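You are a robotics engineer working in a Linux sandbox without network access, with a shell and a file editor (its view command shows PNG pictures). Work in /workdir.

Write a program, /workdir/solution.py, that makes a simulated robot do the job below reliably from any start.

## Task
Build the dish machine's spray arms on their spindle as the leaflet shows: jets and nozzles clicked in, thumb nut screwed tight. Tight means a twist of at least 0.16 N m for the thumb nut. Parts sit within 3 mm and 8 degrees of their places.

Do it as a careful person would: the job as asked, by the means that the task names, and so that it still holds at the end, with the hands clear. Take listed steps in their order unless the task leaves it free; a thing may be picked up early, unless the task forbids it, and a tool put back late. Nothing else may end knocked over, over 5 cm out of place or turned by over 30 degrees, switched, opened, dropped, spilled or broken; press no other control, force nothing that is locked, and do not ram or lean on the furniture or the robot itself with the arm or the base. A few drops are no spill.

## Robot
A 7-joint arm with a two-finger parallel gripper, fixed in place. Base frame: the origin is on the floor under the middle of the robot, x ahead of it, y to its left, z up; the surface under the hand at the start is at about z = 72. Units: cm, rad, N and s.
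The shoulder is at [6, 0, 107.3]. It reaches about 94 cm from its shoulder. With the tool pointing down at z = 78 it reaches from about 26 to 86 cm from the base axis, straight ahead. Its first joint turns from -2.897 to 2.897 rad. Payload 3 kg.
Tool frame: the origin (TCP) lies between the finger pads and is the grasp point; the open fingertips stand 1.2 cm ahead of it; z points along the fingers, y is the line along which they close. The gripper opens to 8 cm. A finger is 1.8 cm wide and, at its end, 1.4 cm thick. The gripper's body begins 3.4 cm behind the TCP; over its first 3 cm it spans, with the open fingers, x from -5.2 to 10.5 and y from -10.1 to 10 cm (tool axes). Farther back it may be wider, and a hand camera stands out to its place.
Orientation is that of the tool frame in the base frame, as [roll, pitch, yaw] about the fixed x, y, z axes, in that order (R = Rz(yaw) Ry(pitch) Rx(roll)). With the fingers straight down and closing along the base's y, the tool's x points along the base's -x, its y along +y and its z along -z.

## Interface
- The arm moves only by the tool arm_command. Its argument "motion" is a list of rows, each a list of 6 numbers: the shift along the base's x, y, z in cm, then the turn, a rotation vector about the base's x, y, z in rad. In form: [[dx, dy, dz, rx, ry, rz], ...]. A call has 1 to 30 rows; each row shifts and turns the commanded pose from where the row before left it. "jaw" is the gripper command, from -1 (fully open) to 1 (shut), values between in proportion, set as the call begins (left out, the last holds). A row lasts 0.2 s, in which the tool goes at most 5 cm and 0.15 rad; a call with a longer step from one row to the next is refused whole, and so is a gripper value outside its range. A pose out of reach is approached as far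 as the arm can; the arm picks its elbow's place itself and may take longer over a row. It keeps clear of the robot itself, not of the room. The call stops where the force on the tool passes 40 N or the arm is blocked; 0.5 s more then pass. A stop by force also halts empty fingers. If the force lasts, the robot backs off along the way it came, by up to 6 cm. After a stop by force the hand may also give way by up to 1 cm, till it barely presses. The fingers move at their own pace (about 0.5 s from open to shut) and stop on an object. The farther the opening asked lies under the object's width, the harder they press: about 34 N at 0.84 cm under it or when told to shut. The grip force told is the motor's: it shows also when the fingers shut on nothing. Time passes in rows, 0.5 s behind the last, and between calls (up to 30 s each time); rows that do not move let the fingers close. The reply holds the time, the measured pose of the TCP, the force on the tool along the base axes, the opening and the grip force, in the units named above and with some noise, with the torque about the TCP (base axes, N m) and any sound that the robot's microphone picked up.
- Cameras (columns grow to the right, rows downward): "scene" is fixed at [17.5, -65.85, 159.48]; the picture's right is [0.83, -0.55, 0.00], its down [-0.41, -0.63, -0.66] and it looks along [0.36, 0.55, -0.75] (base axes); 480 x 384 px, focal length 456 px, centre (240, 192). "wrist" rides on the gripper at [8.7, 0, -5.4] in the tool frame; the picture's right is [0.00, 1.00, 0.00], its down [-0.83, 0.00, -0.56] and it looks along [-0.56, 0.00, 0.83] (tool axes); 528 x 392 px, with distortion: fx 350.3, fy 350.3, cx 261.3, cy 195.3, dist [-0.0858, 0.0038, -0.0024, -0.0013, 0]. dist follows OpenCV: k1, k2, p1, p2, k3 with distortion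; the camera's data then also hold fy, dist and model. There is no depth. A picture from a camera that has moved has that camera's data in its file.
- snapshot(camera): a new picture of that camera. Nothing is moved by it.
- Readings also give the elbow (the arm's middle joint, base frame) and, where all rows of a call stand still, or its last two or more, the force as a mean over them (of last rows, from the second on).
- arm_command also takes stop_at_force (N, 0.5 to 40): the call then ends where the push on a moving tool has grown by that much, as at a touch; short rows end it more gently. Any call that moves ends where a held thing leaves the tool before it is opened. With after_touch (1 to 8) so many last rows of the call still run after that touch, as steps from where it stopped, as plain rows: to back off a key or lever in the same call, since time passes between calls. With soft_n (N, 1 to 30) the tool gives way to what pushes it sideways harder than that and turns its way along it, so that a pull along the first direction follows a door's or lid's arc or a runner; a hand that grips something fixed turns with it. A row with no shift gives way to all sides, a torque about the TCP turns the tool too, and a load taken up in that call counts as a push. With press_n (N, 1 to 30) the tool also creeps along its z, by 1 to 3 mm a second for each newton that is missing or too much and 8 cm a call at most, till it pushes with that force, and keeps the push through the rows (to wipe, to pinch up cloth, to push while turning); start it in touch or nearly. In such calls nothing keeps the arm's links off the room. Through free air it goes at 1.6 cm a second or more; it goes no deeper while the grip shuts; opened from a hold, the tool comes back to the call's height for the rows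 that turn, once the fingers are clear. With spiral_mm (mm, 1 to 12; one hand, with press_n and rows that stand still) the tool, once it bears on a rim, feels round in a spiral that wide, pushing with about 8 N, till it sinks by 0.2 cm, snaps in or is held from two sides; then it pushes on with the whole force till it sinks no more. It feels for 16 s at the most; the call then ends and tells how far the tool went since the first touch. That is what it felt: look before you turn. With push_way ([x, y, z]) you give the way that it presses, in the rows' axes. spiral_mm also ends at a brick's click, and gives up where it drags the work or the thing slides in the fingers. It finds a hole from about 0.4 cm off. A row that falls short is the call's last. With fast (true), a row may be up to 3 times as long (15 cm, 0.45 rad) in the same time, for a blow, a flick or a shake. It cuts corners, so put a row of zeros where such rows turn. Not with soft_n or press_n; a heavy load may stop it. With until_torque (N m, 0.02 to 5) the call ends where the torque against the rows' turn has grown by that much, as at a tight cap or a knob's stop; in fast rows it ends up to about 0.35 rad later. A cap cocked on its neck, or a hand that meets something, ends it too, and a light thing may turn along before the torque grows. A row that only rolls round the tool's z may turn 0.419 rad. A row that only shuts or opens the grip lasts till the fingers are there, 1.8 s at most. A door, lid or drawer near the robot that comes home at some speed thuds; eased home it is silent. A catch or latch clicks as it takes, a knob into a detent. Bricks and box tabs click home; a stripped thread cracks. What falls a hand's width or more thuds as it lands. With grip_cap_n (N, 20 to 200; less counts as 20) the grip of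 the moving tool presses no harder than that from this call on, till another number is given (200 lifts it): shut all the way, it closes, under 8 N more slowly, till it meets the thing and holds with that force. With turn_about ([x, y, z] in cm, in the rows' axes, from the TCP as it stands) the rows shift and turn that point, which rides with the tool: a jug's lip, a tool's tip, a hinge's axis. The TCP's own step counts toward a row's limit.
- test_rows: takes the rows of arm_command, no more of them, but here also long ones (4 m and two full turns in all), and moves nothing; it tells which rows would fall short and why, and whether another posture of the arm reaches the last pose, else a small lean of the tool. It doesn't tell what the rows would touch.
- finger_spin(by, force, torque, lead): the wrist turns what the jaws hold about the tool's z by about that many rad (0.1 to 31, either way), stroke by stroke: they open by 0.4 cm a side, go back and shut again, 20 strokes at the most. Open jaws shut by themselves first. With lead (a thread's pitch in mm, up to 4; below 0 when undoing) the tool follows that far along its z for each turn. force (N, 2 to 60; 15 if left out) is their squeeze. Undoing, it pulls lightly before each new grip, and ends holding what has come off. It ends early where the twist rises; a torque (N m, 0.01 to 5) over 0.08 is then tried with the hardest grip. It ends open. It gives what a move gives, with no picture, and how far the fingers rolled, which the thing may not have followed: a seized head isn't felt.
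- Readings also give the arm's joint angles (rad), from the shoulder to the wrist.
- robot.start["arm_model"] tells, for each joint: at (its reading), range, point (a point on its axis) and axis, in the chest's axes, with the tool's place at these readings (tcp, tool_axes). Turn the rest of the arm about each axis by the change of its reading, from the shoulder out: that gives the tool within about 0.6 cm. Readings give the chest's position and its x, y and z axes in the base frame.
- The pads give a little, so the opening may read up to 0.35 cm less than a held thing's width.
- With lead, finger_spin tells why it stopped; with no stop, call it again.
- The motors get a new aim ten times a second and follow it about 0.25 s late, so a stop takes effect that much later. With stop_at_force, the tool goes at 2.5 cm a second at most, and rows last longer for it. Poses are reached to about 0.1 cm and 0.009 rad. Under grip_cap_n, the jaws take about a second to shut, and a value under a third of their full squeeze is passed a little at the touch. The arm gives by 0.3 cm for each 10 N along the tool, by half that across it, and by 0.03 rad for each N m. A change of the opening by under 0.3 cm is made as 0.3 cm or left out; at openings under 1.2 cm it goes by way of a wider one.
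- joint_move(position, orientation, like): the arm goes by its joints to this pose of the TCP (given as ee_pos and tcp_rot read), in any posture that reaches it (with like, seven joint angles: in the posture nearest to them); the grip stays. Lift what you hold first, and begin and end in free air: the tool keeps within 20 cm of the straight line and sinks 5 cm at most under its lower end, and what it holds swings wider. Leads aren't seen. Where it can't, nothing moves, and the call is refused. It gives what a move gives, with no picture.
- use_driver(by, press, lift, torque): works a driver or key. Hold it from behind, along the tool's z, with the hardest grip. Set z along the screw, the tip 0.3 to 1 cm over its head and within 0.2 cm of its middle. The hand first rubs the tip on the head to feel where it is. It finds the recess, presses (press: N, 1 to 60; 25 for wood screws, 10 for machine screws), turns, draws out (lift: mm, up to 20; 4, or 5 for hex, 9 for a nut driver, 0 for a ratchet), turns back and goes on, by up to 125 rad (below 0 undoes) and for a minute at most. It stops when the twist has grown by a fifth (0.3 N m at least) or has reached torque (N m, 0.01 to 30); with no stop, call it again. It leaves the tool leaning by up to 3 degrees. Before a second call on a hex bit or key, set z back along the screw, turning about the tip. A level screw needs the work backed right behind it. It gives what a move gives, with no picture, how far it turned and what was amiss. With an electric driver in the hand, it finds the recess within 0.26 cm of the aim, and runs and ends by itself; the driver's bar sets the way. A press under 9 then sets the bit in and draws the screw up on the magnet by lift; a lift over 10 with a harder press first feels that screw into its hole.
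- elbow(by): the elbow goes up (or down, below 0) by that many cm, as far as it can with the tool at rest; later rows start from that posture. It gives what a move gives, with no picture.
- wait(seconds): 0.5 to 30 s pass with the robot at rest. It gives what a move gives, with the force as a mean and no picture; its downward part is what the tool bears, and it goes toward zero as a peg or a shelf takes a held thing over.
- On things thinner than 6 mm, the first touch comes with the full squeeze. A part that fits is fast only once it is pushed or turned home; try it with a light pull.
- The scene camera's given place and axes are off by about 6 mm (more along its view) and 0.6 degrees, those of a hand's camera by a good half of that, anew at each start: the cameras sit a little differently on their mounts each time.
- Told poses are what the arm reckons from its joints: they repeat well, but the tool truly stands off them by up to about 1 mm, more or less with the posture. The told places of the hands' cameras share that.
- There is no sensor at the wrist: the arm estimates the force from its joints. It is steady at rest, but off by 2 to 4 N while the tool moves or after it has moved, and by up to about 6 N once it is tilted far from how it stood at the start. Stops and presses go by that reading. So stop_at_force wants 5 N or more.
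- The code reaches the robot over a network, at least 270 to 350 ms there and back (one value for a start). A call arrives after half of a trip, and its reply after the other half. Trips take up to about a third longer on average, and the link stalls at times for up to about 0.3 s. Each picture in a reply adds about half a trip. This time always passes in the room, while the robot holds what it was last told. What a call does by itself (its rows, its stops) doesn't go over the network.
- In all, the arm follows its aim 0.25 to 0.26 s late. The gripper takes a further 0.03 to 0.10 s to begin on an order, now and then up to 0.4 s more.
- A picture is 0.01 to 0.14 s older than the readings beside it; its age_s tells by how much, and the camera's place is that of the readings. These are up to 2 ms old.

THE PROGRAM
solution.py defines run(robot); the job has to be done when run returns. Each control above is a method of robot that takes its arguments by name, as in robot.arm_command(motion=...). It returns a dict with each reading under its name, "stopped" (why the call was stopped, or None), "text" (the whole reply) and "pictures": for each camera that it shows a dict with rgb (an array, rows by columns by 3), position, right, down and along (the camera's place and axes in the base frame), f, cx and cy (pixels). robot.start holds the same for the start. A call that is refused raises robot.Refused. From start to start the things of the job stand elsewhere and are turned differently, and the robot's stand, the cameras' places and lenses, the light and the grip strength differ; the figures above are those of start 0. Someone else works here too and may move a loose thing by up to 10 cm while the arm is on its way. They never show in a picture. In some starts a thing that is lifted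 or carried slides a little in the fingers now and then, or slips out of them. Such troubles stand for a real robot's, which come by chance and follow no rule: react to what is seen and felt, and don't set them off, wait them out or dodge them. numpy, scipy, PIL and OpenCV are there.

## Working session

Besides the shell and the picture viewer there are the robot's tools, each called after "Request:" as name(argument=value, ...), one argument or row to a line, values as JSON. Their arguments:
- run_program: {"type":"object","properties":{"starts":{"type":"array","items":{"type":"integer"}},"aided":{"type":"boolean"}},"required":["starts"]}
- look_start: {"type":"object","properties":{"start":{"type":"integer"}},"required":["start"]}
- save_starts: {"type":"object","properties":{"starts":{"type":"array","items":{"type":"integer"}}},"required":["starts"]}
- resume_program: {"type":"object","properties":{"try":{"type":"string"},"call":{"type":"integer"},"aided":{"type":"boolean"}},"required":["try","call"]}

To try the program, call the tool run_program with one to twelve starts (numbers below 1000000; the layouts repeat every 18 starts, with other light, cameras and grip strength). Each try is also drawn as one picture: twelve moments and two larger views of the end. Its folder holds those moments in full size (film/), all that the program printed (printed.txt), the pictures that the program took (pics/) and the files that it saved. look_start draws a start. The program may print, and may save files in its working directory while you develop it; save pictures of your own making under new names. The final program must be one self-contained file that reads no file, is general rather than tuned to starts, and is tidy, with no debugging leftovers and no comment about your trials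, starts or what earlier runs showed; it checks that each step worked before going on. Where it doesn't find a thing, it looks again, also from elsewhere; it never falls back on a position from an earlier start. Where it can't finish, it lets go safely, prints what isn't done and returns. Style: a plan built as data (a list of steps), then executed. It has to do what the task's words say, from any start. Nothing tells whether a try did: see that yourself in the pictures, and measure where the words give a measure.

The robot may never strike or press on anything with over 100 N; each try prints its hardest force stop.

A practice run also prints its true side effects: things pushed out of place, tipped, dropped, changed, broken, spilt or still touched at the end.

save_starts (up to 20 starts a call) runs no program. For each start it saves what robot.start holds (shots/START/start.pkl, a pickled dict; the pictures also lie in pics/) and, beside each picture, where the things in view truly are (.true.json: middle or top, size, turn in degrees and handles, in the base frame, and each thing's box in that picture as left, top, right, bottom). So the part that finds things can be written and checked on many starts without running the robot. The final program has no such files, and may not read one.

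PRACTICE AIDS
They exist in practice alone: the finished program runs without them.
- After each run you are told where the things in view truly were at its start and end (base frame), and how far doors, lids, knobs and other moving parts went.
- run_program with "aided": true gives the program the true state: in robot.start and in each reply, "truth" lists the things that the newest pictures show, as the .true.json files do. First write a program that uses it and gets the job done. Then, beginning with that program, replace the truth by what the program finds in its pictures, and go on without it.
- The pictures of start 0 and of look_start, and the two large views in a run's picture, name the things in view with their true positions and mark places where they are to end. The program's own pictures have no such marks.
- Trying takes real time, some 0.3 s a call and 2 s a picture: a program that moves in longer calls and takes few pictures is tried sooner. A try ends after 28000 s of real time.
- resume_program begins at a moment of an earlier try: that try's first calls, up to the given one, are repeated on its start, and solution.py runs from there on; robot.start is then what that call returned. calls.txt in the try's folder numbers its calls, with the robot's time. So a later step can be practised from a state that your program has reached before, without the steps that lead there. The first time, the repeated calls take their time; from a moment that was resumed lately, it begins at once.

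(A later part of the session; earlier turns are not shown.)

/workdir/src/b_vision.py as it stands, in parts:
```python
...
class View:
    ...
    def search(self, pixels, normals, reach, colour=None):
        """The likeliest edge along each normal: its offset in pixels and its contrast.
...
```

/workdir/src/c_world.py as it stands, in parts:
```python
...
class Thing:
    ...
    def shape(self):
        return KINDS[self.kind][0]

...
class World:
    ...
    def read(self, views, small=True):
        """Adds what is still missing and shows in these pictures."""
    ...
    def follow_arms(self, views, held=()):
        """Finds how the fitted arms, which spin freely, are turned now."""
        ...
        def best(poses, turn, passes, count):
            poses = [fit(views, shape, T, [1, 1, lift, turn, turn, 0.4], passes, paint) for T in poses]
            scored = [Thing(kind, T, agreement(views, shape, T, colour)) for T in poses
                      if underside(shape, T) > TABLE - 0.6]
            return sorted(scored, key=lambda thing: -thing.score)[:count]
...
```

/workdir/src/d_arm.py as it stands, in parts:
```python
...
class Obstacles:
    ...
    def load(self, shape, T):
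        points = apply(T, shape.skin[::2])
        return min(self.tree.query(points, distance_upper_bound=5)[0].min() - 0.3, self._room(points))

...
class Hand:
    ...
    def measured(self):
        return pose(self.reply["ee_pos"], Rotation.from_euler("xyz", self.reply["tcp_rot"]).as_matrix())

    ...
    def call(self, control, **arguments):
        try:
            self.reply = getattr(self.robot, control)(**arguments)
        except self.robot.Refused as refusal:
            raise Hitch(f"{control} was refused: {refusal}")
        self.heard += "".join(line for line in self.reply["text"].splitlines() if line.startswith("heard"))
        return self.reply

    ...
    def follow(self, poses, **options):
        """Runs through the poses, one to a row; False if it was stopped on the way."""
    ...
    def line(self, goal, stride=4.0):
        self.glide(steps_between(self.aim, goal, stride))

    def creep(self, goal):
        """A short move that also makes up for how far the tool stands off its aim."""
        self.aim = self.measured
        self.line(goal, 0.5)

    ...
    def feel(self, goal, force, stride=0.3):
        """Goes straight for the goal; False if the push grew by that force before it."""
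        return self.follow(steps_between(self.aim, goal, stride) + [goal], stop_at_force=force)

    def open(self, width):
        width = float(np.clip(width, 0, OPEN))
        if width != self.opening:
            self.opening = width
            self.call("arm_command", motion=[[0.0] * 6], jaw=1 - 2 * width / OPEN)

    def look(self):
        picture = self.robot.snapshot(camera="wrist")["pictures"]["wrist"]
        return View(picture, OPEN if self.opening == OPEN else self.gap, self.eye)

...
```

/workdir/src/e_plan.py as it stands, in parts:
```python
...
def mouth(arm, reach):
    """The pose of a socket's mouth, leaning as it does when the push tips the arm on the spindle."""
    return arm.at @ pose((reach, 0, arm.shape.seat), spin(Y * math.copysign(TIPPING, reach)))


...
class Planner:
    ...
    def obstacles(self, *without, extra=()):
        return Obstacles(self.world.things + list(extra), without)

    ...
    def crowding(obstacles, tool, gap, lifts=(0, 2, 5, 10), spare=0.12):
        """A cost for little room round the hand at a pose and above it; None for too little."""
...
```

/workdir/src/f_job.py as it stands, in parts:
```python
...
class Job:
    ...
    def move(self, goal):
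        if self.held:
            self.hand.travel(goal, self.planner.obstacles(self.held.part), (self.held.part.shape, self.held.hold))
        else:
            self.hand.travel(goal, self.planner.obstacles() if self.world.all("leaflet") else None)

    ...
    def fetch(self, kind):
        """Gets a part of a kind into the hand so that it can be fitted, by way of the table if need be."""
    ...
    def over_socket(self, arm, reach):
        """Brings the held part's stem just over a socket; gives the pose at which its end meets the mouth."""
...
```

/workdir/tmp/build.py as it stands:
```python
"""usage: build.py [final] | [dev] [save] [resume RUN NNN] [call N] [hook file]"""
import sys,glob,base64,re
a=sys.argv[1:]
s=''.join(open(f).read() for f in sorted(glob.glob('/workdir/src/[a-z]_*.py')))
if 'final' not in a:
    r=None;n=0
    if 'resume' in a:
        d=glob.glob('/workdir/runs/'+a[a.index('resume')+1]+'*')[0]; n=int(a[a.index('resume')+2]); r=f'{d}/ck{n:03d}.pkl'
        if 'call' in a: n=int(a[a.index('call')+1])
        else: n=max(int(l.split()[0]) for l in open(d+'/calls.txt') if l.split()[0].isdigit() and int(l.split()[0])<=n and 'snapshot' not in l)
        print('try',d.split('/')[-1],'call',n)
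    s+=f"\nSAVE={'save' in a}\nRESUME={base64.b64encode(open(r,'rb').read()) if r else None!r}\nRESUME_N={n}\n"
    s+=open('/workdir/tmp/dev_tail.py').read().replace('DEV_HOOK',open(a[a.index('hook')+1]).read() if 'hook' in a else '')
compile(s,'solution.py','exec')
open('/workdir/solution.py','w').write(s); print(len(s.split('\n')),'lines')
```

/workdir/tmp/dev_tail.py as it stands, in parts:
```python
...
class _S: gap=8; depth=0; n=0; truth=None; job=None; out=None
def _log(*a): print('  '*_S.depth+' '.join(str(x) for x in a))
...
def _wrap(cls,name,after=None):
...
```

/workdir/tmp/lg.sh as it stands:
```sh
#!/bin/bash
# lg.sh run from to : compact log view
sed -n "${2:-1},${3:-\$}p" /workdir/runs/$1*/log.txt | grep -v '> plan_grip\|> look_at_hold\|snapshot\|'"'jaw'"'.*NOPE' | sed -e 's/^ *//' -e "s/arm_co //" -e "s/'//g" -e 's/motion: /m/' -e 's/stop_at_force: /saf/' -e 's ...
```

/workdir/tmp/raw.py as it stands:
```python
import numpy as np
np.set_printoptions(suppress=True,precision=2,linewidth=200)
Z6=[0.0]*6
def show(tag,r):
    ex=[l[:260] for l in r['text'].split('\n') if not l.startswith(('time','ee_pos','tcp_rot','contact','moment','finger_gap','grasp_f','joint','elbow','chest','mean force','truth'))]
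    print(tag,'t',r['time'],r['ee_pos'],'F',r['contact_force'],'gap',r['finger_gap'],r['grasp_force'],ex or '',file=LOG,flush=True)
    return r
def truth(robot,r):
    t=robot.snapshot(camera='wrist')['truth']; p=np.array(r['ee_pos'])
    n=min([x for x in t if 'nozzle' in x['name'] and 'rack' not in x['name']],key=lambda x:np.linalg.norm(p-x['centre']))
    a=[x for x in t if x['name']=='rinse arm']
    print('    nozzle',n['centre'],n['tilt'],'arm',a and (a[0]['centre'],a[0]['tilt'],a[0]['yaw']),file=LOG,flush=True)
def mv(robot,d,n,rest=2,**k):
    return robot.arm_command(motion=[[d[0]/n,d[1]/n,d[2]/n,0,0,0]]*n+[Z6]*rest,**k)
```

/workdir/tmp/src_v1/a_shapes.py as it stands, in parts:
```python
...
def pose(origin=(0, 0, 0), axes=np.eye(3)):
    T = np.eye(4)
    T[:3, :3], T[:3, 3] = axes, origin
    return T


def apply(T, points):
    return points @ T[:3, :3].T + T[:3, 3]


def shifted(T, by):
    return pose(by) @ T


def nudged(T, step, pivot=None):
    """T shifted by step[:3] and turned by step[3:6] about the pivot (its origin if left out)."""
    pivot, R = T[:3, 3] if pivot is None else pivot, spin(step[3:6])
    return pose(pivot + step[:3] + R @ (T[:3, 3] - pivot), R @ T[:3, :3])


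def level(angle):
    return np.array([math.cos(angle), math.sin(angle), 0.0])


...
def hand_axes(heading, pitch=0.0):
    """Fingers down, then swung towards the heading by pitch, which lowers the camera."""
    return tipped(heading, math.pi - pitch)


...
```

```bash
cd /workdir && export OMP_NUM_THREADS=1; cat > tmp/tr.py <<'E'
import pickle,sys,glob,re,numpy as np
np.set_printoptions(suppress=True,precision=2,linewidth=200)
d=glob.glob('runs/'+sys.argv[1]+'*')[0]
L=open(d+'/log.txt').read().split('\n')
for i,l in enumerate(L):
    m=re.search(r"#(\d+) arm_co.*stop_at_force': np.int64\((13|20|28)\).*p=(\[.*?\]) F=(\[.*?\])",l)
    if not m: continue
    n=int(m[1]); 
    if n<int(sys.argv[2]): continue
    try: t=pickle.load(open(f'{d}/v{n+1:03d}.pkl','rb'))['truth']
    except Exception: print(n,m[2],m[3],m[4],'snap' if 'snap' in l else ''); continue
    p=np.array(eval(m[3])); kind='nozzle' if p[2]>81.5 else 'jet'
    c=[x for x in t if kind in x['name'] and 'rack' not in x['name']]
    x=min(c,key=lambda x:np.linalg.norm(p-x['centre']))
    a=[x for x in t if x['name']==('rinse arm' if kind=='nozzle' else 'wash arm')]
    s=''
    if a:
        a=a[0]; y=np.radians(a['yaw']); v=np.array(x['centre'])-a['centre']; s=f"rad {v[0]*np.cos(y)+v[1]*np.sin(y):.2f} tan {-v[0]*np.sin(y)+v[1]*np.cos(y):.2f} armtilt {a['tilt']}"
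    print(n,m[2],m[3],m[4],x['centre'],x['tilt'],s)
print({k:v for k,v in x.items()})
E
python tmp/tr.py 017_start26 250; python tmp/tr.py 017_start21 340 | head -19;  python tmp/tr.py 017_start32 300 | head -5
```

```text
266 13 [62.14, -4.49, 84.02] [-2.6, -0.4, 2.1] [62.6, -5.0, 83.0] 4 rad 5.59 tan -0.03 armtilt 4
268 20 [62.11, -4.48, 83.36] [-3.8, -0.7, 18.7] snap
291 13 [70.09, 3.56, 84.09] [-2.8, -1.9, 3.3] [70.4, 3.0, 83.2] 4 rad -5.59 tan 0.03 armtilt 4
302 13 [70.07, 3.57, 84.09] [-2.5, -2.3, 3.5] [70.4, 3.0, 83.2] 4 rad -5.59 tan 0.03 armtilt 4
304 20 [70.14, 3.43, 83.25] [-5.6, -3.2, 21.3] [70.5, 2.9, 82.8] 8 rad -5.59 tan 0.07 armtilt 4
335 13 [70.09, 3.53, 84.08] [-0.9, -2.6, 3.6] [70.4, 3.0, 83.2] 4 rad -5.59 tan 0.03 armtilt 4
346 13 [70.05, 3.54, 83.92] [-2.9, -3.2, 0.9] [70.3, 3.0, 83.0] 4 rad -5.52 tan 0.05 armtilt 4
348 20 [70.12, 3.46, 83.31] [-6.3, -5.3, 15.0] [70.4, 3.0, 82.8] 6 rad -5.59 tan 0.03 armtilt 5
350 28 [70.12, 3.46, 83.31] [-6.2, -5.3, 14.9] [70.4, 3.0, 82.8] 6 rad -5.59 tan 0.03 armtilt 5
362 13 [69.89, 3.87, 83.8] [-0.8, -3.0, 2.4] [70.1, 3.4, 83.3] 6 rad -5.68 tan -0.27 armtilt 4
364 20 [69.98, 3.7, 83.23] [-5.0, -4.9, 20.2] [70.2, 3.2, 83.1] 18 rad -5.60 tan 0.04 armtilt 5
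395 13 [69.82, 3.81, 83.85] [-1.8, -2.9, 4.9] [70.1, 3.3, 83.0] 4 rad -5.61 tan -0.01 armtilt 4
397 20 [69.74, 3.8, 83.23] [0.1, 0.5, 18.4] [70.0, 3.3, 82.8] 4 rad -5.54 tan -0.08 armtilt 5
399 28 [69.74, 3.8, 83.23] [0.1, 0.4, 18.3] [70.0, 3.3, 82.8] 4 rad -5.54 tan -0.08 armtilt 5
{'name': 'rinse nozzle', 'centre': [70.0, 3.3, 82.8], 'size': [1.5, 1.5, 2.3], 'yaw': 93.0, 'tilt': 4, 'foot_top_z': [81.6, 84.1]}
348 13 [66.18, -12.62, 83.68] [3.0, -2.2, 4.6] [66.4, -13.3, 83.0] 4 rad -5.59 tan 0.01 armtilt 4
350 20 [66.15, -12.71, 83.13] [-0.4, -4.3, 20.7] snap
373 13 [56.71, -19.15, 83.77] [0.8, -3.0, -2.9] [56.5, -18.5, 83.0] 4 rad 5.59 tan -0.04 armtilt 4
375 20 [56.73, -19.11, 83.25] [3.6, -1.7, 14.2] snap
401 13 [50.92, -21.21, 83.67] [-2.4, -3.5, 3.0] [51.6, -20.9, 82.8] 5 rad 11.05 tan 0.06 armtilt 4
403 20 [51.06, -21.32, 82.66] [-5.6, -4.6, 16.8] snap
427 13 [71.62, -10.69, 83.6] [2.6, -1.6, 3.8] [71.4, -11.4, 82.9] 4 rad -10.91 tan 0.21 armtilt 5
429 20 [71.72, -10.47, 82.99] [4.8, 0.7, 19.7] [71.5, -11.3, 82.5] 19 rad -11.05 tan -0.03 armtilt 6
431 28 [71.72, -10.45, 82.97] [7.7, 0.8, 19.0] [71.5, -11.3, 82.5] 19 rad -11.05 tan -0.03 armtilt 6
443 13 [71.69, -10.67, 83.19] [2.4, 0.4, 5.2] [71.5, -11.3, 82.5] 4 rad -11.05 tan -0.03 armtilt 5
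445 20 [71.65, -10.64, 82.75] [2.5, 1.8, 17.7] [71.5, -11.3, 82.1] 5 rad -11.05 tan -0.03 armtilt 6
447 28 [71.65, -10.65, 82.74] [3.0, 1.7, 17.6] [71.5, -11.3, 82.0] 5 rad -11.05 tan -0.03 armtilt 6
459 13 [71.59, -11.09, 83.53] [2.3, -0.9, 4.2] [71.4, -11.7, 82.9] 5 rad -10.79 tan 0.29 armtilt 5
470 13 [71.79, -10.66, 83.14] [3.4, -1.1, 3.9] [71.5, -11.3, 82.5] 5 rad -11.05 tan -0.03 armtilt 5
472 20 [71.68, -10.57, 82.7] [1.7, -1.9, 17.5] [71.4, -11.2, 82.0] 5 rad -11.00 tan 0.03 armtilt 6
474 28 [71.68, -10.57, 82.69] [1.8, -1.7, 17.6] [71.4, -11.2, 82.0] 5 rad -11.00 tan 0.03 armtilt 6
502 13 [71.58, -10.63, 83.22] [3.9, -0.9, 4.9] [71.5, -11.3, 82.6] 4 rad -11.05 tan -0.03 armtilt 4
504 20 [71.5, -10.6, 82.53] [4.2, 0.4, 16.9] snap
{'name': 'rinse nozzle', 'centre': [71.5, -11.3, 82.6], 'size': [1.5, 1.5, 2.3], 'yaw': 58.0, 'tilt': 4, 'foot_top_z': [81.3, 83.8]}
330 13 [57.49, -1.9, 83.64] [3.9, -0.6, -1.0] [58.1, -1.6, 82.9] 4 rad -5.56 tan -0.07 armtilt 1
332 20 [57.45, -1.94, 83.18] [-0.9, 1.8, 16.5] snap
355 13 [64.76, -10.82, 83.76] [5.4, -2.5, -2.2] [65.2, -10.2, 83.0] 4 rad 5.60 tan 0.04 armtilt 4
357 20 [64.78, -10.82, 83.57] [2.9, 1.7, 0.2] [65.2, -10.2, 83.0] 5 rad 5.60 tan 0.04 armtilt 4
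359 28 [64.79, -10.8, 83.1] [-2.2, 3.7, 15.7] [65.2, -10.1, 82.7] 6 rad 5.52 tan 0.01 armtilt 5
```

```bash
cd /workdir && export OMP_NUM_THREADS=1; cat > tmp/hk2.py <<'E'
def _t(self,tag):
    self.hand.look(); p=self.hand.measured[:3,3]
    n=min([x for x in _S.truth if x['name']=='rinse nozzle'],key=lambda x:norm(p-x['centre']))
    a=[x for x in _S.truth if x['name']=='rinse arm']
    _log('TRUTH',tag,n['centre'],n['tilt'],a and (a[0]['centre'],a[0]['tilt'],a[0]['yaw']))
def plug(self,kind,reach):
    hand, world = self.hand, self.world
    arm = world.one(HOSTS[kind])
    held=self.fetch(kind); part=held.part; stem=-part.shape.low[2]
    tool=self.over_socket(arm,reach)
    hand.heard=''
    hand.feel(shifted(tool,-Z*(stem+TIPPING*abs(reach)+.6)),5,.1); _t(self,'feel')
    hand.call('arm_command',motion=[[0.]*6]*3,press_n=10,spiral_mm=3,push_way=[0,0,-1]); hand.aim=hand.measured; _t(self,'spiral')
    _log('DEPTH',(tool-hand.measured)[2,3]-TIPPING*abs(reach))
    up=nudged(hand.aim,np.r_[0,0,0,-arm.at[:3,1]*math.copysign(TIPPING,reach)*.85],apply(arm.at,X*math.copysign(1.4,reach)))
    hand.line(up,.1); _t(self,'level')
    hand.open(hand.gap+.45); _t(self,'loose')
    hand.open(hand.gap+.8); _t(self,'open')
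    self.held=None
    hand.line(shifted(hand.aim,Z*2.5),.5); _t(self,'up')
    part.at, part.host, part.fitted = arm.at @ pose((reach, 0, arm.shape.seat+.4)), arm, True
    hand.open(0)
    def plan():
        top=mouth(arm,reach)@pose(Z*(part.shape.high[2]+.4+1.15))
        tools=[top@pose(axes=hand_axes(h,0)) for h in ROUND[::2]]
        ob=self.planner.obstacles(part)
        f=self.planner.best(tools,np.zeros(len(tools)),lambda i:self.planner.crowding(ob,tools[i],0,(0,2,5),-.3),24)
        return tools[f[1]]
    self.move(shifted(plan(),Z*3)); world.follow_arms([hand.look()])
    t=plan(); hand.line(shifted(t,Z*.5)); hand.aim=hand.measured; _t(self,'over')
    for f in (8,14,20,26,34):
        hand.feel(shifted(t,-Z*3.2),f,.13); _t(self,f'push{f}')
        if 'snap' in hand.heard: break
    hand.creep(shifted(t,Z*3)); _t(self,'end')
    part.at=arm.at @ pose((reach, 0, arm.shape.seat))
    if reach==11: raise SystemError
Job.plug=plug; _wrap(Job,'plug')
E
python tmp/build.py save resume 017_start26 273 hook tmp/hk2.py
```

```text
try 017_start26 call 272
2183 lines
```

Request:
resume_program(
  try="017_start26",
  call=272,
  aided=true,
)

```text
start 26: the program ran to its end; ended at 892 s after 143 calls; force stops 0; side effects: none; picture: runs/019_start26/film.png
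truly, at the start (base frame, cm): arm bearing middle [49.8, 19.1, 72.5], turned 116.0 degrees; wash arm middle [62.7, 5.8, 73.2], turned -170.0 degrees; arm spacer middle [71.7, 15.9, 73.1], turned -65.0 degrees; rinse arm middle [44.5, -27.8, 73.0], turned 64.0 degrees; thrust washer middle [65.3, -31.0, 74.8], turned -90.0 degrees; red jet middle [51.4, 36.7, 73.0], turned 42.0 degrees; blue jet middle [64.4, 38.8, 73.0], turned 125.0 degrees; blue jet middle [76.4, 20.6, 73.0], turned 175.0 degrees; red jet middle [54.1, -2.5, 73.0], turned 149.0 degrees; rinse nozzle middle [54.8, -7.7, 72.7], turned -125.0 degrees; rinse nozzle middle [70.7, -14.3, 72.7], turned 0.0 degrees; rinse nozzle middle [78.0, -21.4, 72.7], turned -86.0 degrees; rinse nozzle middle [72.7, -33.6, 72.7], turned 71.0 degrees; thumb nut middle [68.4, -39.9, 72.8], turned -30.0 degrees
truly, at the end (base frame, cm): wash arm middle [66.5, -1.0, 77.7], turned 134.0 degrees; arm spacer middle [66.5, -1.0, 80.0], turned -63.0 degrees; rinse arm middle [66.5, -0.9, 82.1], turned -121.0 degrees; thrust washer middle [65.3, -31.0, 74.8], turned -90.0 degrees; red jet middle [75.2, -9.9, 78.6], turned -126.0 degrees; blue jet middle [61.9, 3.7, 78.6], turned -136.0 degrees; blue jet middle [71.0, -5.6, 78.6], turned -128.0 degrees; red jet middle [57.7, 8.0, 78.6], turned 149.0 degrees; rinse nozzle middle [72.8, 16.3, 72.8], turned -154.0 degrees; rinse nozzle middle [53.2, -7.7, 72.8], turned -52.0 degrees; rinse nozzle middle [63.7, -5.7, 82.9], turned 145.0 degrees; thumb nut middle [68.4, -39.9, 72.8], turned -30.0 degrees; nozzle rack middle [62.5, -27.0, 73.3], turned -90.0 degrees; spray arm leaflet middle [91.4, -9.9, 85.3], turned -87.0 degrees; jet rack middle [62.5, 25.0, 73.2], turned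 -90.0 degrees
  File "solution.py", line 2078, in g
    r=f(self,*a,**k)
  File "solution.py", line 2140, in plug
    if reach==11: raise SystemError
                  ^^^^^^^^^^^^^^^^^
SystemError
```

```bash
cd /workdir && W=250 tmp/lg.sh 019_start26 | grep "TRUTH\|DEPTH\|spiral\|heard\|=====\|= over_socket\|HITCH" | sed -e 's/np.int64//g' -e 's/push_way.*])} p/ p/' -e 's/stopped in row//' -e 's/the commanded pose.*one//'
```

```text
===== step 12 second nozzle in the rinse arm after call 272 cpu=1
= over_socket [70.1 3.63 84.29] head=129 pitch=-85 ERR [-0.02 0.03 0.23] rel=76 (1.0s)
TRUTH feel [70.4, 3.0, 83.3] 4 ([66.5, -1.0, 82.2], 4, -134.0)
#292 {m3, press_n: (10), spiral_mm: (3),  p=[70.01, 3.61, 84.04] F=[-1.2, -0.6, 2.7] gap=1.37  3: it sank and bears again, or is held from two sides; the commanded pose is now the measured on
TRUTH spiral [70.3, 3.0, 83.2] 3 ([66.5, -1.0, 82.2], 4, -134.0)
DEPTH -0.1363428099810332
TRUTH level [70.2, 3.0, 83.4] 1 ([66.5, -1.0, 82.2], 3, -133.0)
TRUTH loose [70.1, 2.9, 83.7] 8 ([66.5, -1.0, 82.1], 0, -133.0)
TRUTH open [69.9, 2.7, 83.6] 23 ([66.5, -1.0, 82.1], 0, -133.0)
TRUTH up [69.6, 1.7, 83.3] 90 ([66.5, -1.0, 82.1], 0, -133.0)
TRUTH over [69.6, 1.7, 83.3] 90 ([66.5, -1.0, 82.1], 0, -133.0)
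TRUTH push8 [69.7, 1.7, 83.0] 84 ([66.5, -1.0, 82.2], 4, -133.0)
TRUTH push14 [69.8, 1.7, 83.1] 71 ([66.5, -1.0, 82.2], 4, -132.0)
TRUTH push20 [69.2, 1.5, 83.3] 90 ([66.5, -1.0, 82.1], 0, -132.0)
TRUTH push26 [69.3, 1.5, 83.0] 85 ([66.5, -1.0, 82.2], 5, -132.0)
TRUTH push34 [69.2, 1.5, 83.0] 85 ([66.5, -1.0, 82.2], 5, -132.0)
TRUTH end [68.8, 1.3, 83.2] 90 ([66.5, -1.0, 82.1], 0, -130.0)
===== step 13 third nozzle in the rinse arm after call 319 cpu=6
= over_socket [73.55 8.07 84.3 ] head=102 pitch=-87 ERR [-0.05 0.08 0.25] rel=49 (1.6s)
TRUTH feel [73.6, 7.4, 82.8] 5 ([66.5, -1.0, 82.2], 4, -130.0)
#340 {m3, press_n: (10), spiral_mm: (3),  p=[73.68, 8.21, 83.47] F=[0.8, -0.2, 3.8] gap=1.37  3: it sank and bears again, or is held from two sides; 
TRUTH spiral [73.7, 7.4, 82.7] 6 ([66.5, -1.0, 82.2], 5, -131.0)
DEPTH 0.05795527112116816
TRUTH level [73.6, 7.3, 83.2] 4 ([66.5, -1.0, 82.2], 3, -130.0)
#344 {m1, jaw: np.float64(0.54)} p=[73.59, 8.02, 83.99] F=[-1.1, -0.7, -1.2] gap=1.88 [heard: thud]
TRUTH loose [72.7, 16.2, 72.8] 90 ([66.4, -1.0, 82.1], 0, -130.0)
TRUTH open [72.8, 16.3, 72.8] 90 ([66.4, -1.0, 82.1], 0, -130.0)
TRUTH up [72.8, 16.3, 72.8] 90 ([66.4, -1.0, 82.1], 0, -130.0)
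TRUTH over [72.8, 16.3, 72.8] 90 ([66.4, -1.0, 82.1], 0, -130.0)
TRUTH push8 [72.8, 16.3, 72.8] 90 ([66.5, -1.0, 82.2], 4, -131.0)
TRUTH push14 [72.8, 16.3, 72.8] 90 ([66.5, -1.0, 82.2], 4, -131.0)
TRUTH push20 [72.8, 16.3, 72.8] 90 ([66.5, -1.0, 82.2], 4, -131.0)
TRUTH push26 [72.8, 16.3, 72.8] 90 ([66.5, -1.0, 82.2], 4, -131.0)
TRUTH push34 [72.8, 16.3, 72.8] 90 ([66.5, -1.0, 82.2], 4, -131.0)
TRUTH end [62.9, -5.3, 82.9] 0 ([66.5, -1.0, 82.1], 0, -130.0)
===== step 14 fourth nozzle in the rinse arm after call 367 cpu=12
= over_socket [ 58.94 -10.15 84.26] head=-127 pitch=-89 ERR [-0.07 -0.01 0.26] rel=3 (1.0s)
TRUTH feel [59.4, -9.5, 82.2] 6 ([66.5, -1.0, 82.2], 4, -122.0)
#387 {m3, press_n: (10), spiral_mm: (3),  p=[58.87, -10.33, 82.67] F=[-2.5, 1.1, 13.6] gap=1.37 [the tool went since the first touch: [-0.06, -0.16, -0.21]]
TRUTH spiral [59.3, -9.7, 82.0] 5 ([66.5, -1.0, 82.2], 5, -121.0)
DEPTH 0.8222105789010163
TRUTH level [59.4, -9.7, 82.6] 1 ([66.5, -1.0, 82.1], 1, -121.0)
#392 {m1, jaw: np.float64(0.54)} p=[58.94, -10.3, 83.3] F=[-2.0, 2.9, 2.6] gap=1.88 [heard: thud]
TRUTH loose [63.7, -5.7, 82.8] 2 ([66.5, -1.0, 82.1], 1, -121.0)
TRUTH open [63.7, -5.7, 82.8] 1 ([66.5, -1.0, 82.1], 1, -121.0)
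TRUTH up [63.7, -5.7, 82.9] 0 ([66.5, -0.9, 82.1], 0, -121.0)
TRUTH over [63.7, -5.7, 82.9] 0 ([66.5, -0.9, 82.1], 0, -121.0)
TRUTH push8 [63.7, -5.8, 82.6] 4 ([66.5, -1.0, 82.2], 4, -121.0)
TRUTH push14 [63.7, -5.8, 82.6] 4 ([66.5, -1.0, 82.2], 4, -120.0)
TRUTH push20 [63.7, -5.8, 82.5] 4 ([66.5, -1.0, 82.2], 4, -120.0)
TRUTH push26 [63.7, -5.8, 82.5] 4 ([66.5, -1.0, 82.2], 4, -120.0)
TRUTH push34 [63.7, -5.8, 82.5] 4 ([66.5, -1.0, 82.2], 4, -120.0)
TRUTH end [63.7, -5.7, 82.9] 0 ([66.5, -0.9, 82.1], 0, -121.0)
```

```bash
cd /workdir && W=230 tmp/lg.sh 019_start26 | awk '/===== step 14/ {s=1} s' | sed -n '14,27p' | sed -e 's/wash arm s=[^;]*;//'; W=200 tmp/lg.sh 016_start3 | grep "SOCKET\|DEPTH\|ERR\|follow_arms" | sed -e 's/wash arm s=[^;]*;//' -e 's/= follow_arms//' -e 's/| err=[^t]*//' -e 's/(0.[0-9]s)//' -e 's/fw.*//' -e 's/rinse arm s=[0-9.]*//' | tail -52 | paste - - - - | cut -c1-230
```

```text
#373 {m3} p=[38.1, -49.5, 76.35] F=[-1.5, 1.4, 0.7] gap=3.0 
#374 {m11, safnp.int64(8)} p=[38.07, -49.58, 73.53] F=[-1.4, 2.4, 0.4] gap=3.0 
#375 {m1, jaw: np.float64(1.0)} p=[38.07, -49.58, 73.53] F=[-1.3, 2.3, 0.6] gap=1.37 
#376 {m7} p=[38.09, -49.58, 78.45] F=[-1.3, 1.1, 1.4] gap=1.37 
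= look_at_hold o=[-1.04 -0. 0.75] pitch=-84.7 y=-0.00 nozzle@[ 38.44 -50.18 77.8 ] tilt=90 s=0.76 | err=[0.04 0.02 0.1 ] ttilt=90 tyaw=-150.0 (0.2s)
> over_socket rinse arm@[66.5 -1.01 82.11] tilt=0 s=0.51 yaw=-130.5 | err=[ 0. -0.01 0.01] ttilt=0 tyaw=-130.0 11.0
#378 {m26} p=[56.04, -13.7, 88.66] F=[-0.8, 1.0, 3.7] gap=1.37 
= look_at_hold o=[-1.04 -0. 0.74] pitch=-84.7 y=-0.00 nozzle@[ 56.43 -13.16 87.95] tilt=4 s=0.72 | err=[-0.07 -0.06 0.05] ttilt=4 tyaw=-151.0 (0.2s)
= follow_arms  rinse arm s=0.60 yaw=-129.6 | err=[-0.06 -0.06 -0.06] ttilt=0 tyaw=-130.0 (0.1s)
#380 {m5} p=[56.2, -13.84, 85.46] F=[-1.5, 3.0, 3.1] gap=1.37 
= look_at_hold o=[-1.03 -0. 0.74] pitch=-84.8 y=-0.00 nozzle@[ 56.56 -13.28 84.75] tilt=4 s=0.76 | err=[-0.04 -0.08 0.05] ttilt=4 tyaw=-150.0 (0.2s)
= follow_arms  rinse arm s=0.61 yaw=-129.6 | err=[-0.07 -0.05 -0.07] ttilt=0 tyaw=-130.0 (0.1s)
#382 {m6} p=[58.95, -10.24, 85.29] F=[-1.3, 1.9, 4.0] gap=1.37 
#383 {m3} p=[58.99, -10.16, 84.88] F=[-1.4, 1.8, 2.4] gap=1.37 
 wash arm@[ 61.38 -16.02 77.67] tilt=0 s=0.52 yaw=16.7 ttilt=0 tyaw=17.0; rinse arm@[ 61.42 -16.02 82.01] tilt=0 s=0.58 yaw=105.1 | err=[-0.08 -0.02 -0.09] ttilt	SOCKET [-0. -0. -0.] 0.39 off (0, 0) 	ERR [-0.07 -0. 1.12]	DEPTH [ 0
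 wash arm@[ 61.41 -16.05 77.69] tilt=0 s=0.52 yaw=16.8 ttilt=0 tyaw=17.0; rinse arm@[ 61.46 -16.09 82.04] tilt=0 s=0.51 yaw=108.8 | err=[-0.04 0.01 -0.06] ttilt=	SOCKET [ 0.02 -0.01 0. ] 0.49 off (0.1, 0) 	ERR [0. 0.04 1.05]	DEPTH
 wash arm@[ 61.4 -16.04 77.68] tilt=0 s=0.53 yaw=16.8 ttilt=0 tyaw=17.0; rinse arm@[ 61.49 -16.08 82.05] tilt=0 s=0.55 yaw=109.3 | err=[-0.01 0.02 -0.05] ttilt=0 	SOCKET [-0.01 -0. -0. ] 0.44 off (-0.1, 0) 	ERR [0.03 0.02 1.06]	DE
 wash arm@[ 61.42 -15.99 77.64] tilt=0 s=0.54 yaw=16.8 ttilt=0 tyaw=17.0; rinse arm@[ 61.49 -16. 82. ] tilt=0 s=0.51 yaw=109.3 | err=[-0.01 0. -0.1 ] ttilt=0 tyaw	SOCKET [-0.01 -0.01 -0. ] 0.47 off (0, 0.1) 	ERR [ 0.02 -0.02 1.04]
 wash arm@[ 61.41 -16.03 77.68] tilt=0 s=0.54 yaw=16.8 ttilt=0 tyaw=17.0; rinse arm@[ 61.49 -16.07 82.05] tilt=0 s=0.51 yaw=109.2 | err=[-0.01 0.03 -0.05] ttilt=	SOCKET [-0.01 -0.02 0. ] 0.46 off (0.2, 0) 	ERR [-0.02 -0. 1.12]	DEP
 wash arm@[ 61.4 -16.03 77.67] tilt=0 s=0.53 yaw=16.8 ttilt=0 tyaw=17.0; rinse arm@[ 61.49 -16.06 82.04] tilt=0 s=0.51 yaw=109.5 | err=[-0.01 0.04 -0.06] ttilt=0 	SOCKET [-0. -0.01 -0. ] 0.48 off (-0.2, 0) 	ERR [-0.03 -0. 1.04]	DE
 wash arm@[ 61.41 -16.04 77.68] tilt=0 s=0.50 yaw=16.8 ttilt=0 tyaw=17.0; rinse arm@[ 61.48 -16.06 82.05] tilt=0 s=0.48 yaw=100.4 | err=[-0.02 -0.06 -0.05] ttilt	SOCKET [-0. -0. -0.] 0.36 off (0, 0.2) 	ERR [-0.12 0. 1.03]	DEPTH [-
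 wash arm@[ 61.42 -16.03 77.66] tilt=0 s=0.51 yaw=16.9 ttilt=0 tyaw=17.0; rinse arm@[ 61.47 -16.08 82.03] tilt=0 s=0.57 yaw=99.4 | err=[-0.03 0.02 -0.07] ttilt=0	SOCKET [ 0.01 0. -0. ] 0.45 off (0, -0.2) 	ERR [0.08 0.07 1. ]	DEPTH
 wash arm@[ 61.42 -16.02 77.67] tilt=0 s=0.52 yaw=16.9 ttilt=0 tyaw=17.0; rinse arm@[ 61.47 -16.08 82.04] tilt=0 s=0.49 yaw=102.1 | err=[-0.03 0.02 -0.06] ttilt=	SOCKET [ 0. -0.02 0. ] 0.45 off (0.3, 0) 	ERR [ 0.01 -0.02 0.99]	DEP
 wash arm@[ 61.41 -16.03 77.68] tilt=0 s=0.52 yaw=16.8 ttilt=0 tyaw=17.0; rinse arm@[ 61.45 -16.07 82.03] tilt=0 s=0.56 yaw=102.0 | err=[-0.05 0.03 -0.07] ttilt=	SOCKET [-0. -0.01 -0. ] 0.42 off (-0.3, 0) 	ERR [-0.04 0.03 1.05]	DE
 wash arm@[ 61.42 -16.01 77.66] tilt=0 s=0.50 yaw=16.8 ttilt=0 tyaw=17.0; rinse arm@[ 61.45 -16.06 82.03] tilt=0 s=0.55 yaw=101.9 | err=[-0.05 0.04 -0.07] ttilt=	SOCKET [ 0. -0. -0.] 0.44 off (0, 0.3) 	ERR [-0.04 0.02 0.95]	DEPTH 
 wash arm@[ 61.42 -16.05 77.68] tilt=0 s=0.51 yaw=16.8 ttilt=0 tyaw=17.0; rinse arm@[ 61.46 -16.07 82.05] tilt=0 s=0.51 yaw=94.1 | err=[-0.04 0.03 -0.05] ttilt=0	SOCKET [-0. -0. 0.] 0.45 off (0.5, 0) 	ERR [0.01 0.04 1.05]	DEPTH [0
 wash arm@[ 61.42 -16.03 77.67] tilt=0 s=0.50 yaw=16.8 ttilt=0 tyaw=17.0; rinse arm@[ 61.43 -16.08 82.02] tilt=0 s=0.51 yaw=93.9 | err=[-0.07 0.02 -0.08] ttilt=0	SOCKET [ 0.01 -0.01 0. ] 0.38 off (0, 0) 	ERR [ 0.02 -0.03 1.08]	DEP
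```

```bash
cd /workdir && W=230 tmp/lg.sh 019_start26 | grep "^#38[3-6]"; cp tmp/raw.py solution.py; cat >> solution.py <<'E'
def run(robot):
    global LOG; LOG=open('log.txt','w')
    r=show('start',robot.start); truth(robot,r)
    for k in range(16):
        r=show('dn',mv(robot,(0,0,-.1),1,0)); truth(robot,r)
        if r['contact_force'][2]>12: break
E
```

```text
#383 {m3} p=[58.99, -10.16, 84.88] F=[-1.4, 1.8, 2.4] gap=1.37 
#384 {m3} p=[58.87, -10.16, 84.52] F=[-1.4, 3.6, 4.8] gap=1.37 
#385 {m26, safnp.int64(5)} p=[58.96, -10.17, 82.96] F=[-2.3, 1.1, 4.3] gap=1.37 stopped in row 20 
```

Request:
resume_program(
  try="019_start26",
  call=112,
  aided=true,
)

```text
start 26: the program ran to its end; ended at 295 s after 33 calls; force stops 0; side effects: none; picture: runs/020_start26/film.png
truly, at the start (base frame, cm): arm bearing middle [49.8, 19.1, 72.5], turned 116.0 degrees; wash arm middle [62.7, 5.8, 73.2], turned -170.0 degrees; arm spacer middle [71.7, 15.9, 73.1], turned -65.0 degrees; rinse arm middle [44.5, -27.8, 73.0], turned 64.0 degrees; thrust washer middle [65.3, -31.0, 74.8], turned -90.0 degrees; red jet middle [51.4, 36.7, 73.0], turned 42.0 degrees; blue jet middle [64.4, 38.8, 73.0], turned 125.0 degrees; blue jet middle [76.4, 20.6, 73.0], turned 175.0 degrees; red jet middle [54.1, -2.5, 73.0], turned 149.0 degrees; rinse nozzle middle [54.8, -7.7, 72.7], turned -125.0 degrees; rinse nozzle middle [70.7, -14.3, 72.7], turned 0.0 degrees; rinse nozzle middle [78.0, -21.4, 72.7], turned -86.0 degrees; rinse nozzle middle [72.7, -33.6, 72.7], turned 71.0 degrees; thumb nut middle [68.4, -39.9, 72.8], turned -30.0 degrees
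truly, at the end (base frame, cm): wash arm middle [66.5, -1.0, 77.7], turned 134.0 degrees; arm spacer middle [71.7, 15.9, 73.1], turned -65.0 degrees; rinse arm middle [44.5, -27.8, 73.0], turned 64.0 degrees; thrust washer middle [65.3, -31.0, 74.8], turned -90.0 degrees; red jet middle [51.4, 36.7, 73.0], turned 42.0 degrees; blue jet middle [64.4, 38.8, 73.0], turned 125.0 degrees; blue jet middle [76.4, 20.6, 73.0], turned 175.0 degrees; red jet middle [54.1, -2.5, 73.0], turned 149.0 degrees; rinse nozzle middle [43.1, 28.1, 72.8], turned 120.0 degrees; rinse nozzle middle [49.2, -41.1, 72.8], turned -120.0 degrees; rinse nozzle middle [38.5, -50.2, 72.8], turned -150.0 degrees; rinse nozzle middle [72.7, -33.6, 72.7], turned 71.0 degrees; thumb nut middle [68.4, -39.9, 72.8], turned -30.0 degrees; jet rack middle [62.5, 25.0, 73.2], turned -90.0 degrees; spray arm leaflet middle [91.4, -9.9, 85.3], turned -87.0 degrees
```

Request:
resume_program(
  try="019_start26",
  call=384,
  aided=true,
)

```text
start 26: the program ran to its end; ended at 860 s after 33 calls; force stops 1, the hardest at 42 N; side effects: none; picture: runs/021_start26/film.png
truly, at the start (base frame, cm): arm bearing middle [49.8, 19.1, 72.5], turned 116.0 degrees; wash arm middle [62.7, 5.8, 73.2], turned -170.0 degrees; arm spacer middle [71.7, 15.9, 73.1], turned -65.0 degrees; rinse arm middle [44.5, -27.8, 73.0], turned 64.0 degrees; thrust washer middle [65.3, -31.0, 74.8], turned -90.0 degrees; red jet middle [51.4, 36.7, 73.0], turned 42.0 degrees; blue jet middle [64.4, 38.8, 73.0], turned 125.0 degrees; blue jet middle [76.4, 20.6, 73.0], turned 175.0 degrees; red jet middle [54.1, -2.5, 73.0], turned 149.0 degrees; rinse nozzle middle [54.8, -7.7, 72.7], turned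 -125.0 degrees; rinse nozzle middle [70.7, -14.3, 72.7], turned 0.0 degrees; rinse nozzle middle [78.0, -21.4, 72.7], turned -86.0 degrees; rinse nozzle middle [72.7, -33.6, 72.7], turned 71.0 degrees; thumb nut middle [68.4, -39.9, 72.8], turned -30.0 degrees
truly, at the end (base frame, cm): arm bearing middle [66.5, -1.0, 76.0], turned 66.0 degrees; wash arm middle [66.4, -1.0, 77.7], turned 134.0 degrees; arm spacer middle [66.5, -1.1, 80.0], turned -69.0 degrees; rinse arm middle [66.5, -1.1, 82.1], turned -139.0 degrees; red jet middle [75.1, -10.0, 78.6], turned -127.0 degrees; blue jet middle [61.9, 3.7, 78.6], turned -137.0 degrees; blue jet middle [71.0, -5.6, 78.6], turned -129.0 degrees; red jet middle [57.8, 8.0, 78.6], turned 149.0 degrees; rinse nozzle middle [74.3, 3.5, 72.8], turned -16.0 degrees; rinse nozzle middle [38.3, -50.4, 72.7], turned -150.0 degrees; rinse nozzle middle [62.3, -4.7, 82.9], turned 127.0 degrees; nozzle rack middle [62.5, -27.0, 73.3], turned -90.0 degrees; spray arm leaflet middle [91.4, -9.9, 85.3], turned -88.0 degrees; jet rack middle [62.5, 25.0, 73.2], turned -90.0 degrees
```

```bash
cd /workdir && wc -l runs/019_start26/calls.txt; head -3 runs/019_start26/calls.txt; sed -n '268,276p' runs/019_start26/calls.txt | tr '\n' ';'; echo; grep -n "#38[2-6]" runs/019_start26/log.txt | grep -o "#[0-9]* .\{0,8\}\|t=[0-9.]*" | tr '\n' ' '; echo; tail -36 runs/019_start26/calls.txt | head -12 | tr '\n' ';'; echo; head -6 runs/021_start26/log.txt | cut -c1-160
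```

```text
415 runs/019_start26/calls.txt
1 3.3 s arm_command
2 3.6 s snapshot
3 6.6 s arm_command
268 610.6 s arm_command;269 612.7 s arm_command;270 614.9 s arm_command;271 616.3 s arm_command;272 617.9 s arm_command;273 623.7 s arm_command;274 625.2 s arm_command;275 625.5 s snapshot;276 628.9 s arm_command;
#382 arm_co { t=825.5 #383 arm_co { t=826.9 #384 arm_co { t=828.4 #385 arm_co { t=833.0 #386 snapshot 
380 822.8 s arm_command;381 823.1 s snapshot;382 825.5 s arm_command;383 826.9 s arm_command;384 828.4 s arm_command;385 833.0 s arm_command;386 833.3 s snapshot;387 850.9 s arm_command;388 851.2 s snapshot;389 854.0 s arm_command;390 855.4 s arm_command;391 855.7 s snapshot;
start t 836.2 [59.0, -10.74, 85.84] F [-0.7, 2.9, 1.7] gap 0.0 23.2 ['stops so far: 1, the hardest at 42 N']
    nozzle [62.3, -4.7, 82.9] 0 arm ([66.5, -1.1, 82.1], 0, -139.0)
dn t 837.8 [59.01, -10.75, 85.75] F [-2.8, 2.9, 1.6] gap 0.0 23.7 ['stops so far: 1, the hardest at 42 N']
    nozzle [62.3, -4.7, 82.9] 0 arm ([66.5, -1.1, 82.1], 0, -139.0)
dn t 839.2 [59.03, -10.77, 85.62] F [-2.1, 1.8, 4.0] gap 0.0 23.3 ['stops so far: 1, the hardest at 42 N']
    nozzle [62.3, -4.7, 82.9] 0 arm ([66.5, -1.1, 82.1], 0, -139.0)
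```

```bash
cd /workdir && export OMP_NUM_THREADS=1; cat > tmp/hk3.py <<'E'
def _st(self):
    self.hand.look(); p=self.hand.measured[:3,3]
    n=min([x for x in _S.truth if x['name']=='rinse nozzle'],key=lambda x:norm(p-x['centre']))
    a=[x for x in _S.truth if x['name']=='rinse arm'][0]
    y=a['yaw']*DEG; v=np.array(n['centre'])-a['centre']
    return f"z{n['centre'][2]} t{n['tilt']} a{a['tilt']} y{a['yaw']:.0f} r{abs(v@level(y)):.1f}"
def plug(self,kind,reach):
    hand, world = self.hand, self.world
    arm = world.one(HOSTS[kind])
    for reach,off,how in TESTS:
        self.misses=0
        held=self.fetch(kind); part=held.part; stem=-part.shape.low[2]
        tool=self.over_socket(arm,reach)
        rad,tan=arm.at[:3,0]*np.sign(reach),arm.at[:3,1]*np.sign(reach)
        tool=shifted(tool,off[0]*rad+off[1]*tan); hand.creep(shifted(tool,Z*.25)); hand.aim=hand.measured
        out=[_st(self)]; sink=TIPPING*abs(reach)
        goal=shifted(tool,-Z*(stem+sink+.6))
        if how=='steps':
            for d in np.arange(0,sink+.45,.15):
                hand.follow([shifted(tool,-Z*d)]*2); out.append(_st(self))
        if how=='wiggle':
            way=[shifted(tool,-Z*d+.2*rad*math.sin(k*math.pi/3)+.1*tan*math.sin(k*math.pi/7)) for k,d in enumerate(np.linspace(-.1,sink+.15,25))]
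            hand.follow(way,stop_at_force=8); out.append(_st(self))
        hand.feel(goal,6,.5 if how=='fast' else .1); out.append(_st(self))
        _log('TEST',reach,off,how,f'D={(tool-hand.measured)[2,3]-sink:.2f}',' | '.join(out))
        hand.aim=hand.measured
        hand.line(shifted(hand.aim,Z*(tool[2,3]+1-hand.aim[2,3])),.15)
    raise SystemError
OFFS=[(0,0),(0,.15),(0,-.15),(.15,0),(-.15,0)]
TESTS=[(11,o,h) for h in ('steps','slow','fast','wiggle') for o in OFFS]
Job.plug=plug; _wrap(Job,'plug')
E
python tmp/build.py resume 017_start26 273 hook tmp/hk3.py
```

```text
try 017_start26 call 272
2177 lines
```

Request:
resume_program(
  try="017_start26",
  call=272,
  aided=true,
)

```text
start 26: the program ran to its end; ended at 2081 s after 1050 calls; force stops 0; side effects: none; picture: runs/022_start26/film.png
truly, at the start (base frame, cm): arm bearing middle [49.8, 19.1, 72.5], turned 116.0 degrees; wash arm middle [62.7, 5.8, 73.2], turned -170.0 degrees; arm spacer middle [71.7, 15.9, 73.1], turned -65.0 degrees; rinse arm middle [44.5, -27.8, 73.0], turned 64.0 degrees; thrust washer middle [65.3, -31.0, 74.8], turned -90.0 degrees; red jet middle [51.4, 36.7, 73.0], turned 42.0 degrees; blue jet middle [64.4, 38.8, 73.0], turned 125.0 degrees; blue jet middle [76.4, 20.6, 73.0], turned 175.0 degrees; red jet middle [54.1, -2.5, 73.0], turned 149.0 degrees; rinse nozzle middle [54.8, -7.7, 72.7], turned -125.0 degrees; rinse nozzle middle [70.7, -14.3, 72.7], turned 0.0 degrees; rinse nozzle middle [78.0, -21.4, 72.7], turned -86.0 degrees; rinse nozzle middle [72.7, -33.6, 72.7], turned 71.0 degrees; thumb nut middle [68.4, -39.9, 72.8], turned -30.0 degrees
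truly, at the end (base frame, cm): wash arm middle [66.5, -1.0, 77.7], turned 134.0 degrees; arm spacer middle [66.5, -1.0, 80.0], turned -62.0 degrees; rinse arm middle [66.5, -1.0, 82.1], turned 177.0 degrees; thrust washer middle [65.3, -31.0, 74.8], turned -90.0 degrees; red jet middle [75.3, -9.9, 78.6], turned -126.0 degrees; blue jet middle [62.0, 3.7, 78.6], turned -136.0 degrees; red jet middle [57.8, 8.0, 78.6], turned 149.0 degrees; rinse nozzle middle [47.2, 22.6, 72.8], turned -30.0 degrees; rinse nozzle middle [47.3, -31.3, 72.7], turned -120.0 degrees; rinse nozzle middle [38.5, -50.2, 72.8], turned -150.0 degrees; rinse nozzle middle [61.1, -0.7, 82.9], turned 83.0 degrees; thumb nut middle [68.4, -39.9, 72.8], turned -30.0 degrees; nozzle rack middle [62.5, -27.0, 73.3], turned -90.0 degrees
second nozzle in the rinse arm: the nozzle has slid in the fingers
second nozzle in the rinse arm: the nozzle has slid in the fingers
second nozzle in the rinse arm: the nozzle has slid in the fingers
second nozzle in the rinse arm: the nozzle has slid in the fingers
second nozzle in the rinse arm: the nozzle has slid in the fingers
second nozzle in the rinse arm: the nozzle has slid in the fingers
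second nozzle in the rinse arm: the arm did not get through: stopped in row 5: the held thing left the tool; t
second nozzle in the rinse arm: the nozzle has slid in the fingers
Not done: second nozzle in the rinse arm; third nozzle in the rinse arm; fourth nozzle in the rinse arm; washer on the spindle; arms crossed; thumb nut screwed tight; arms still crossed
```

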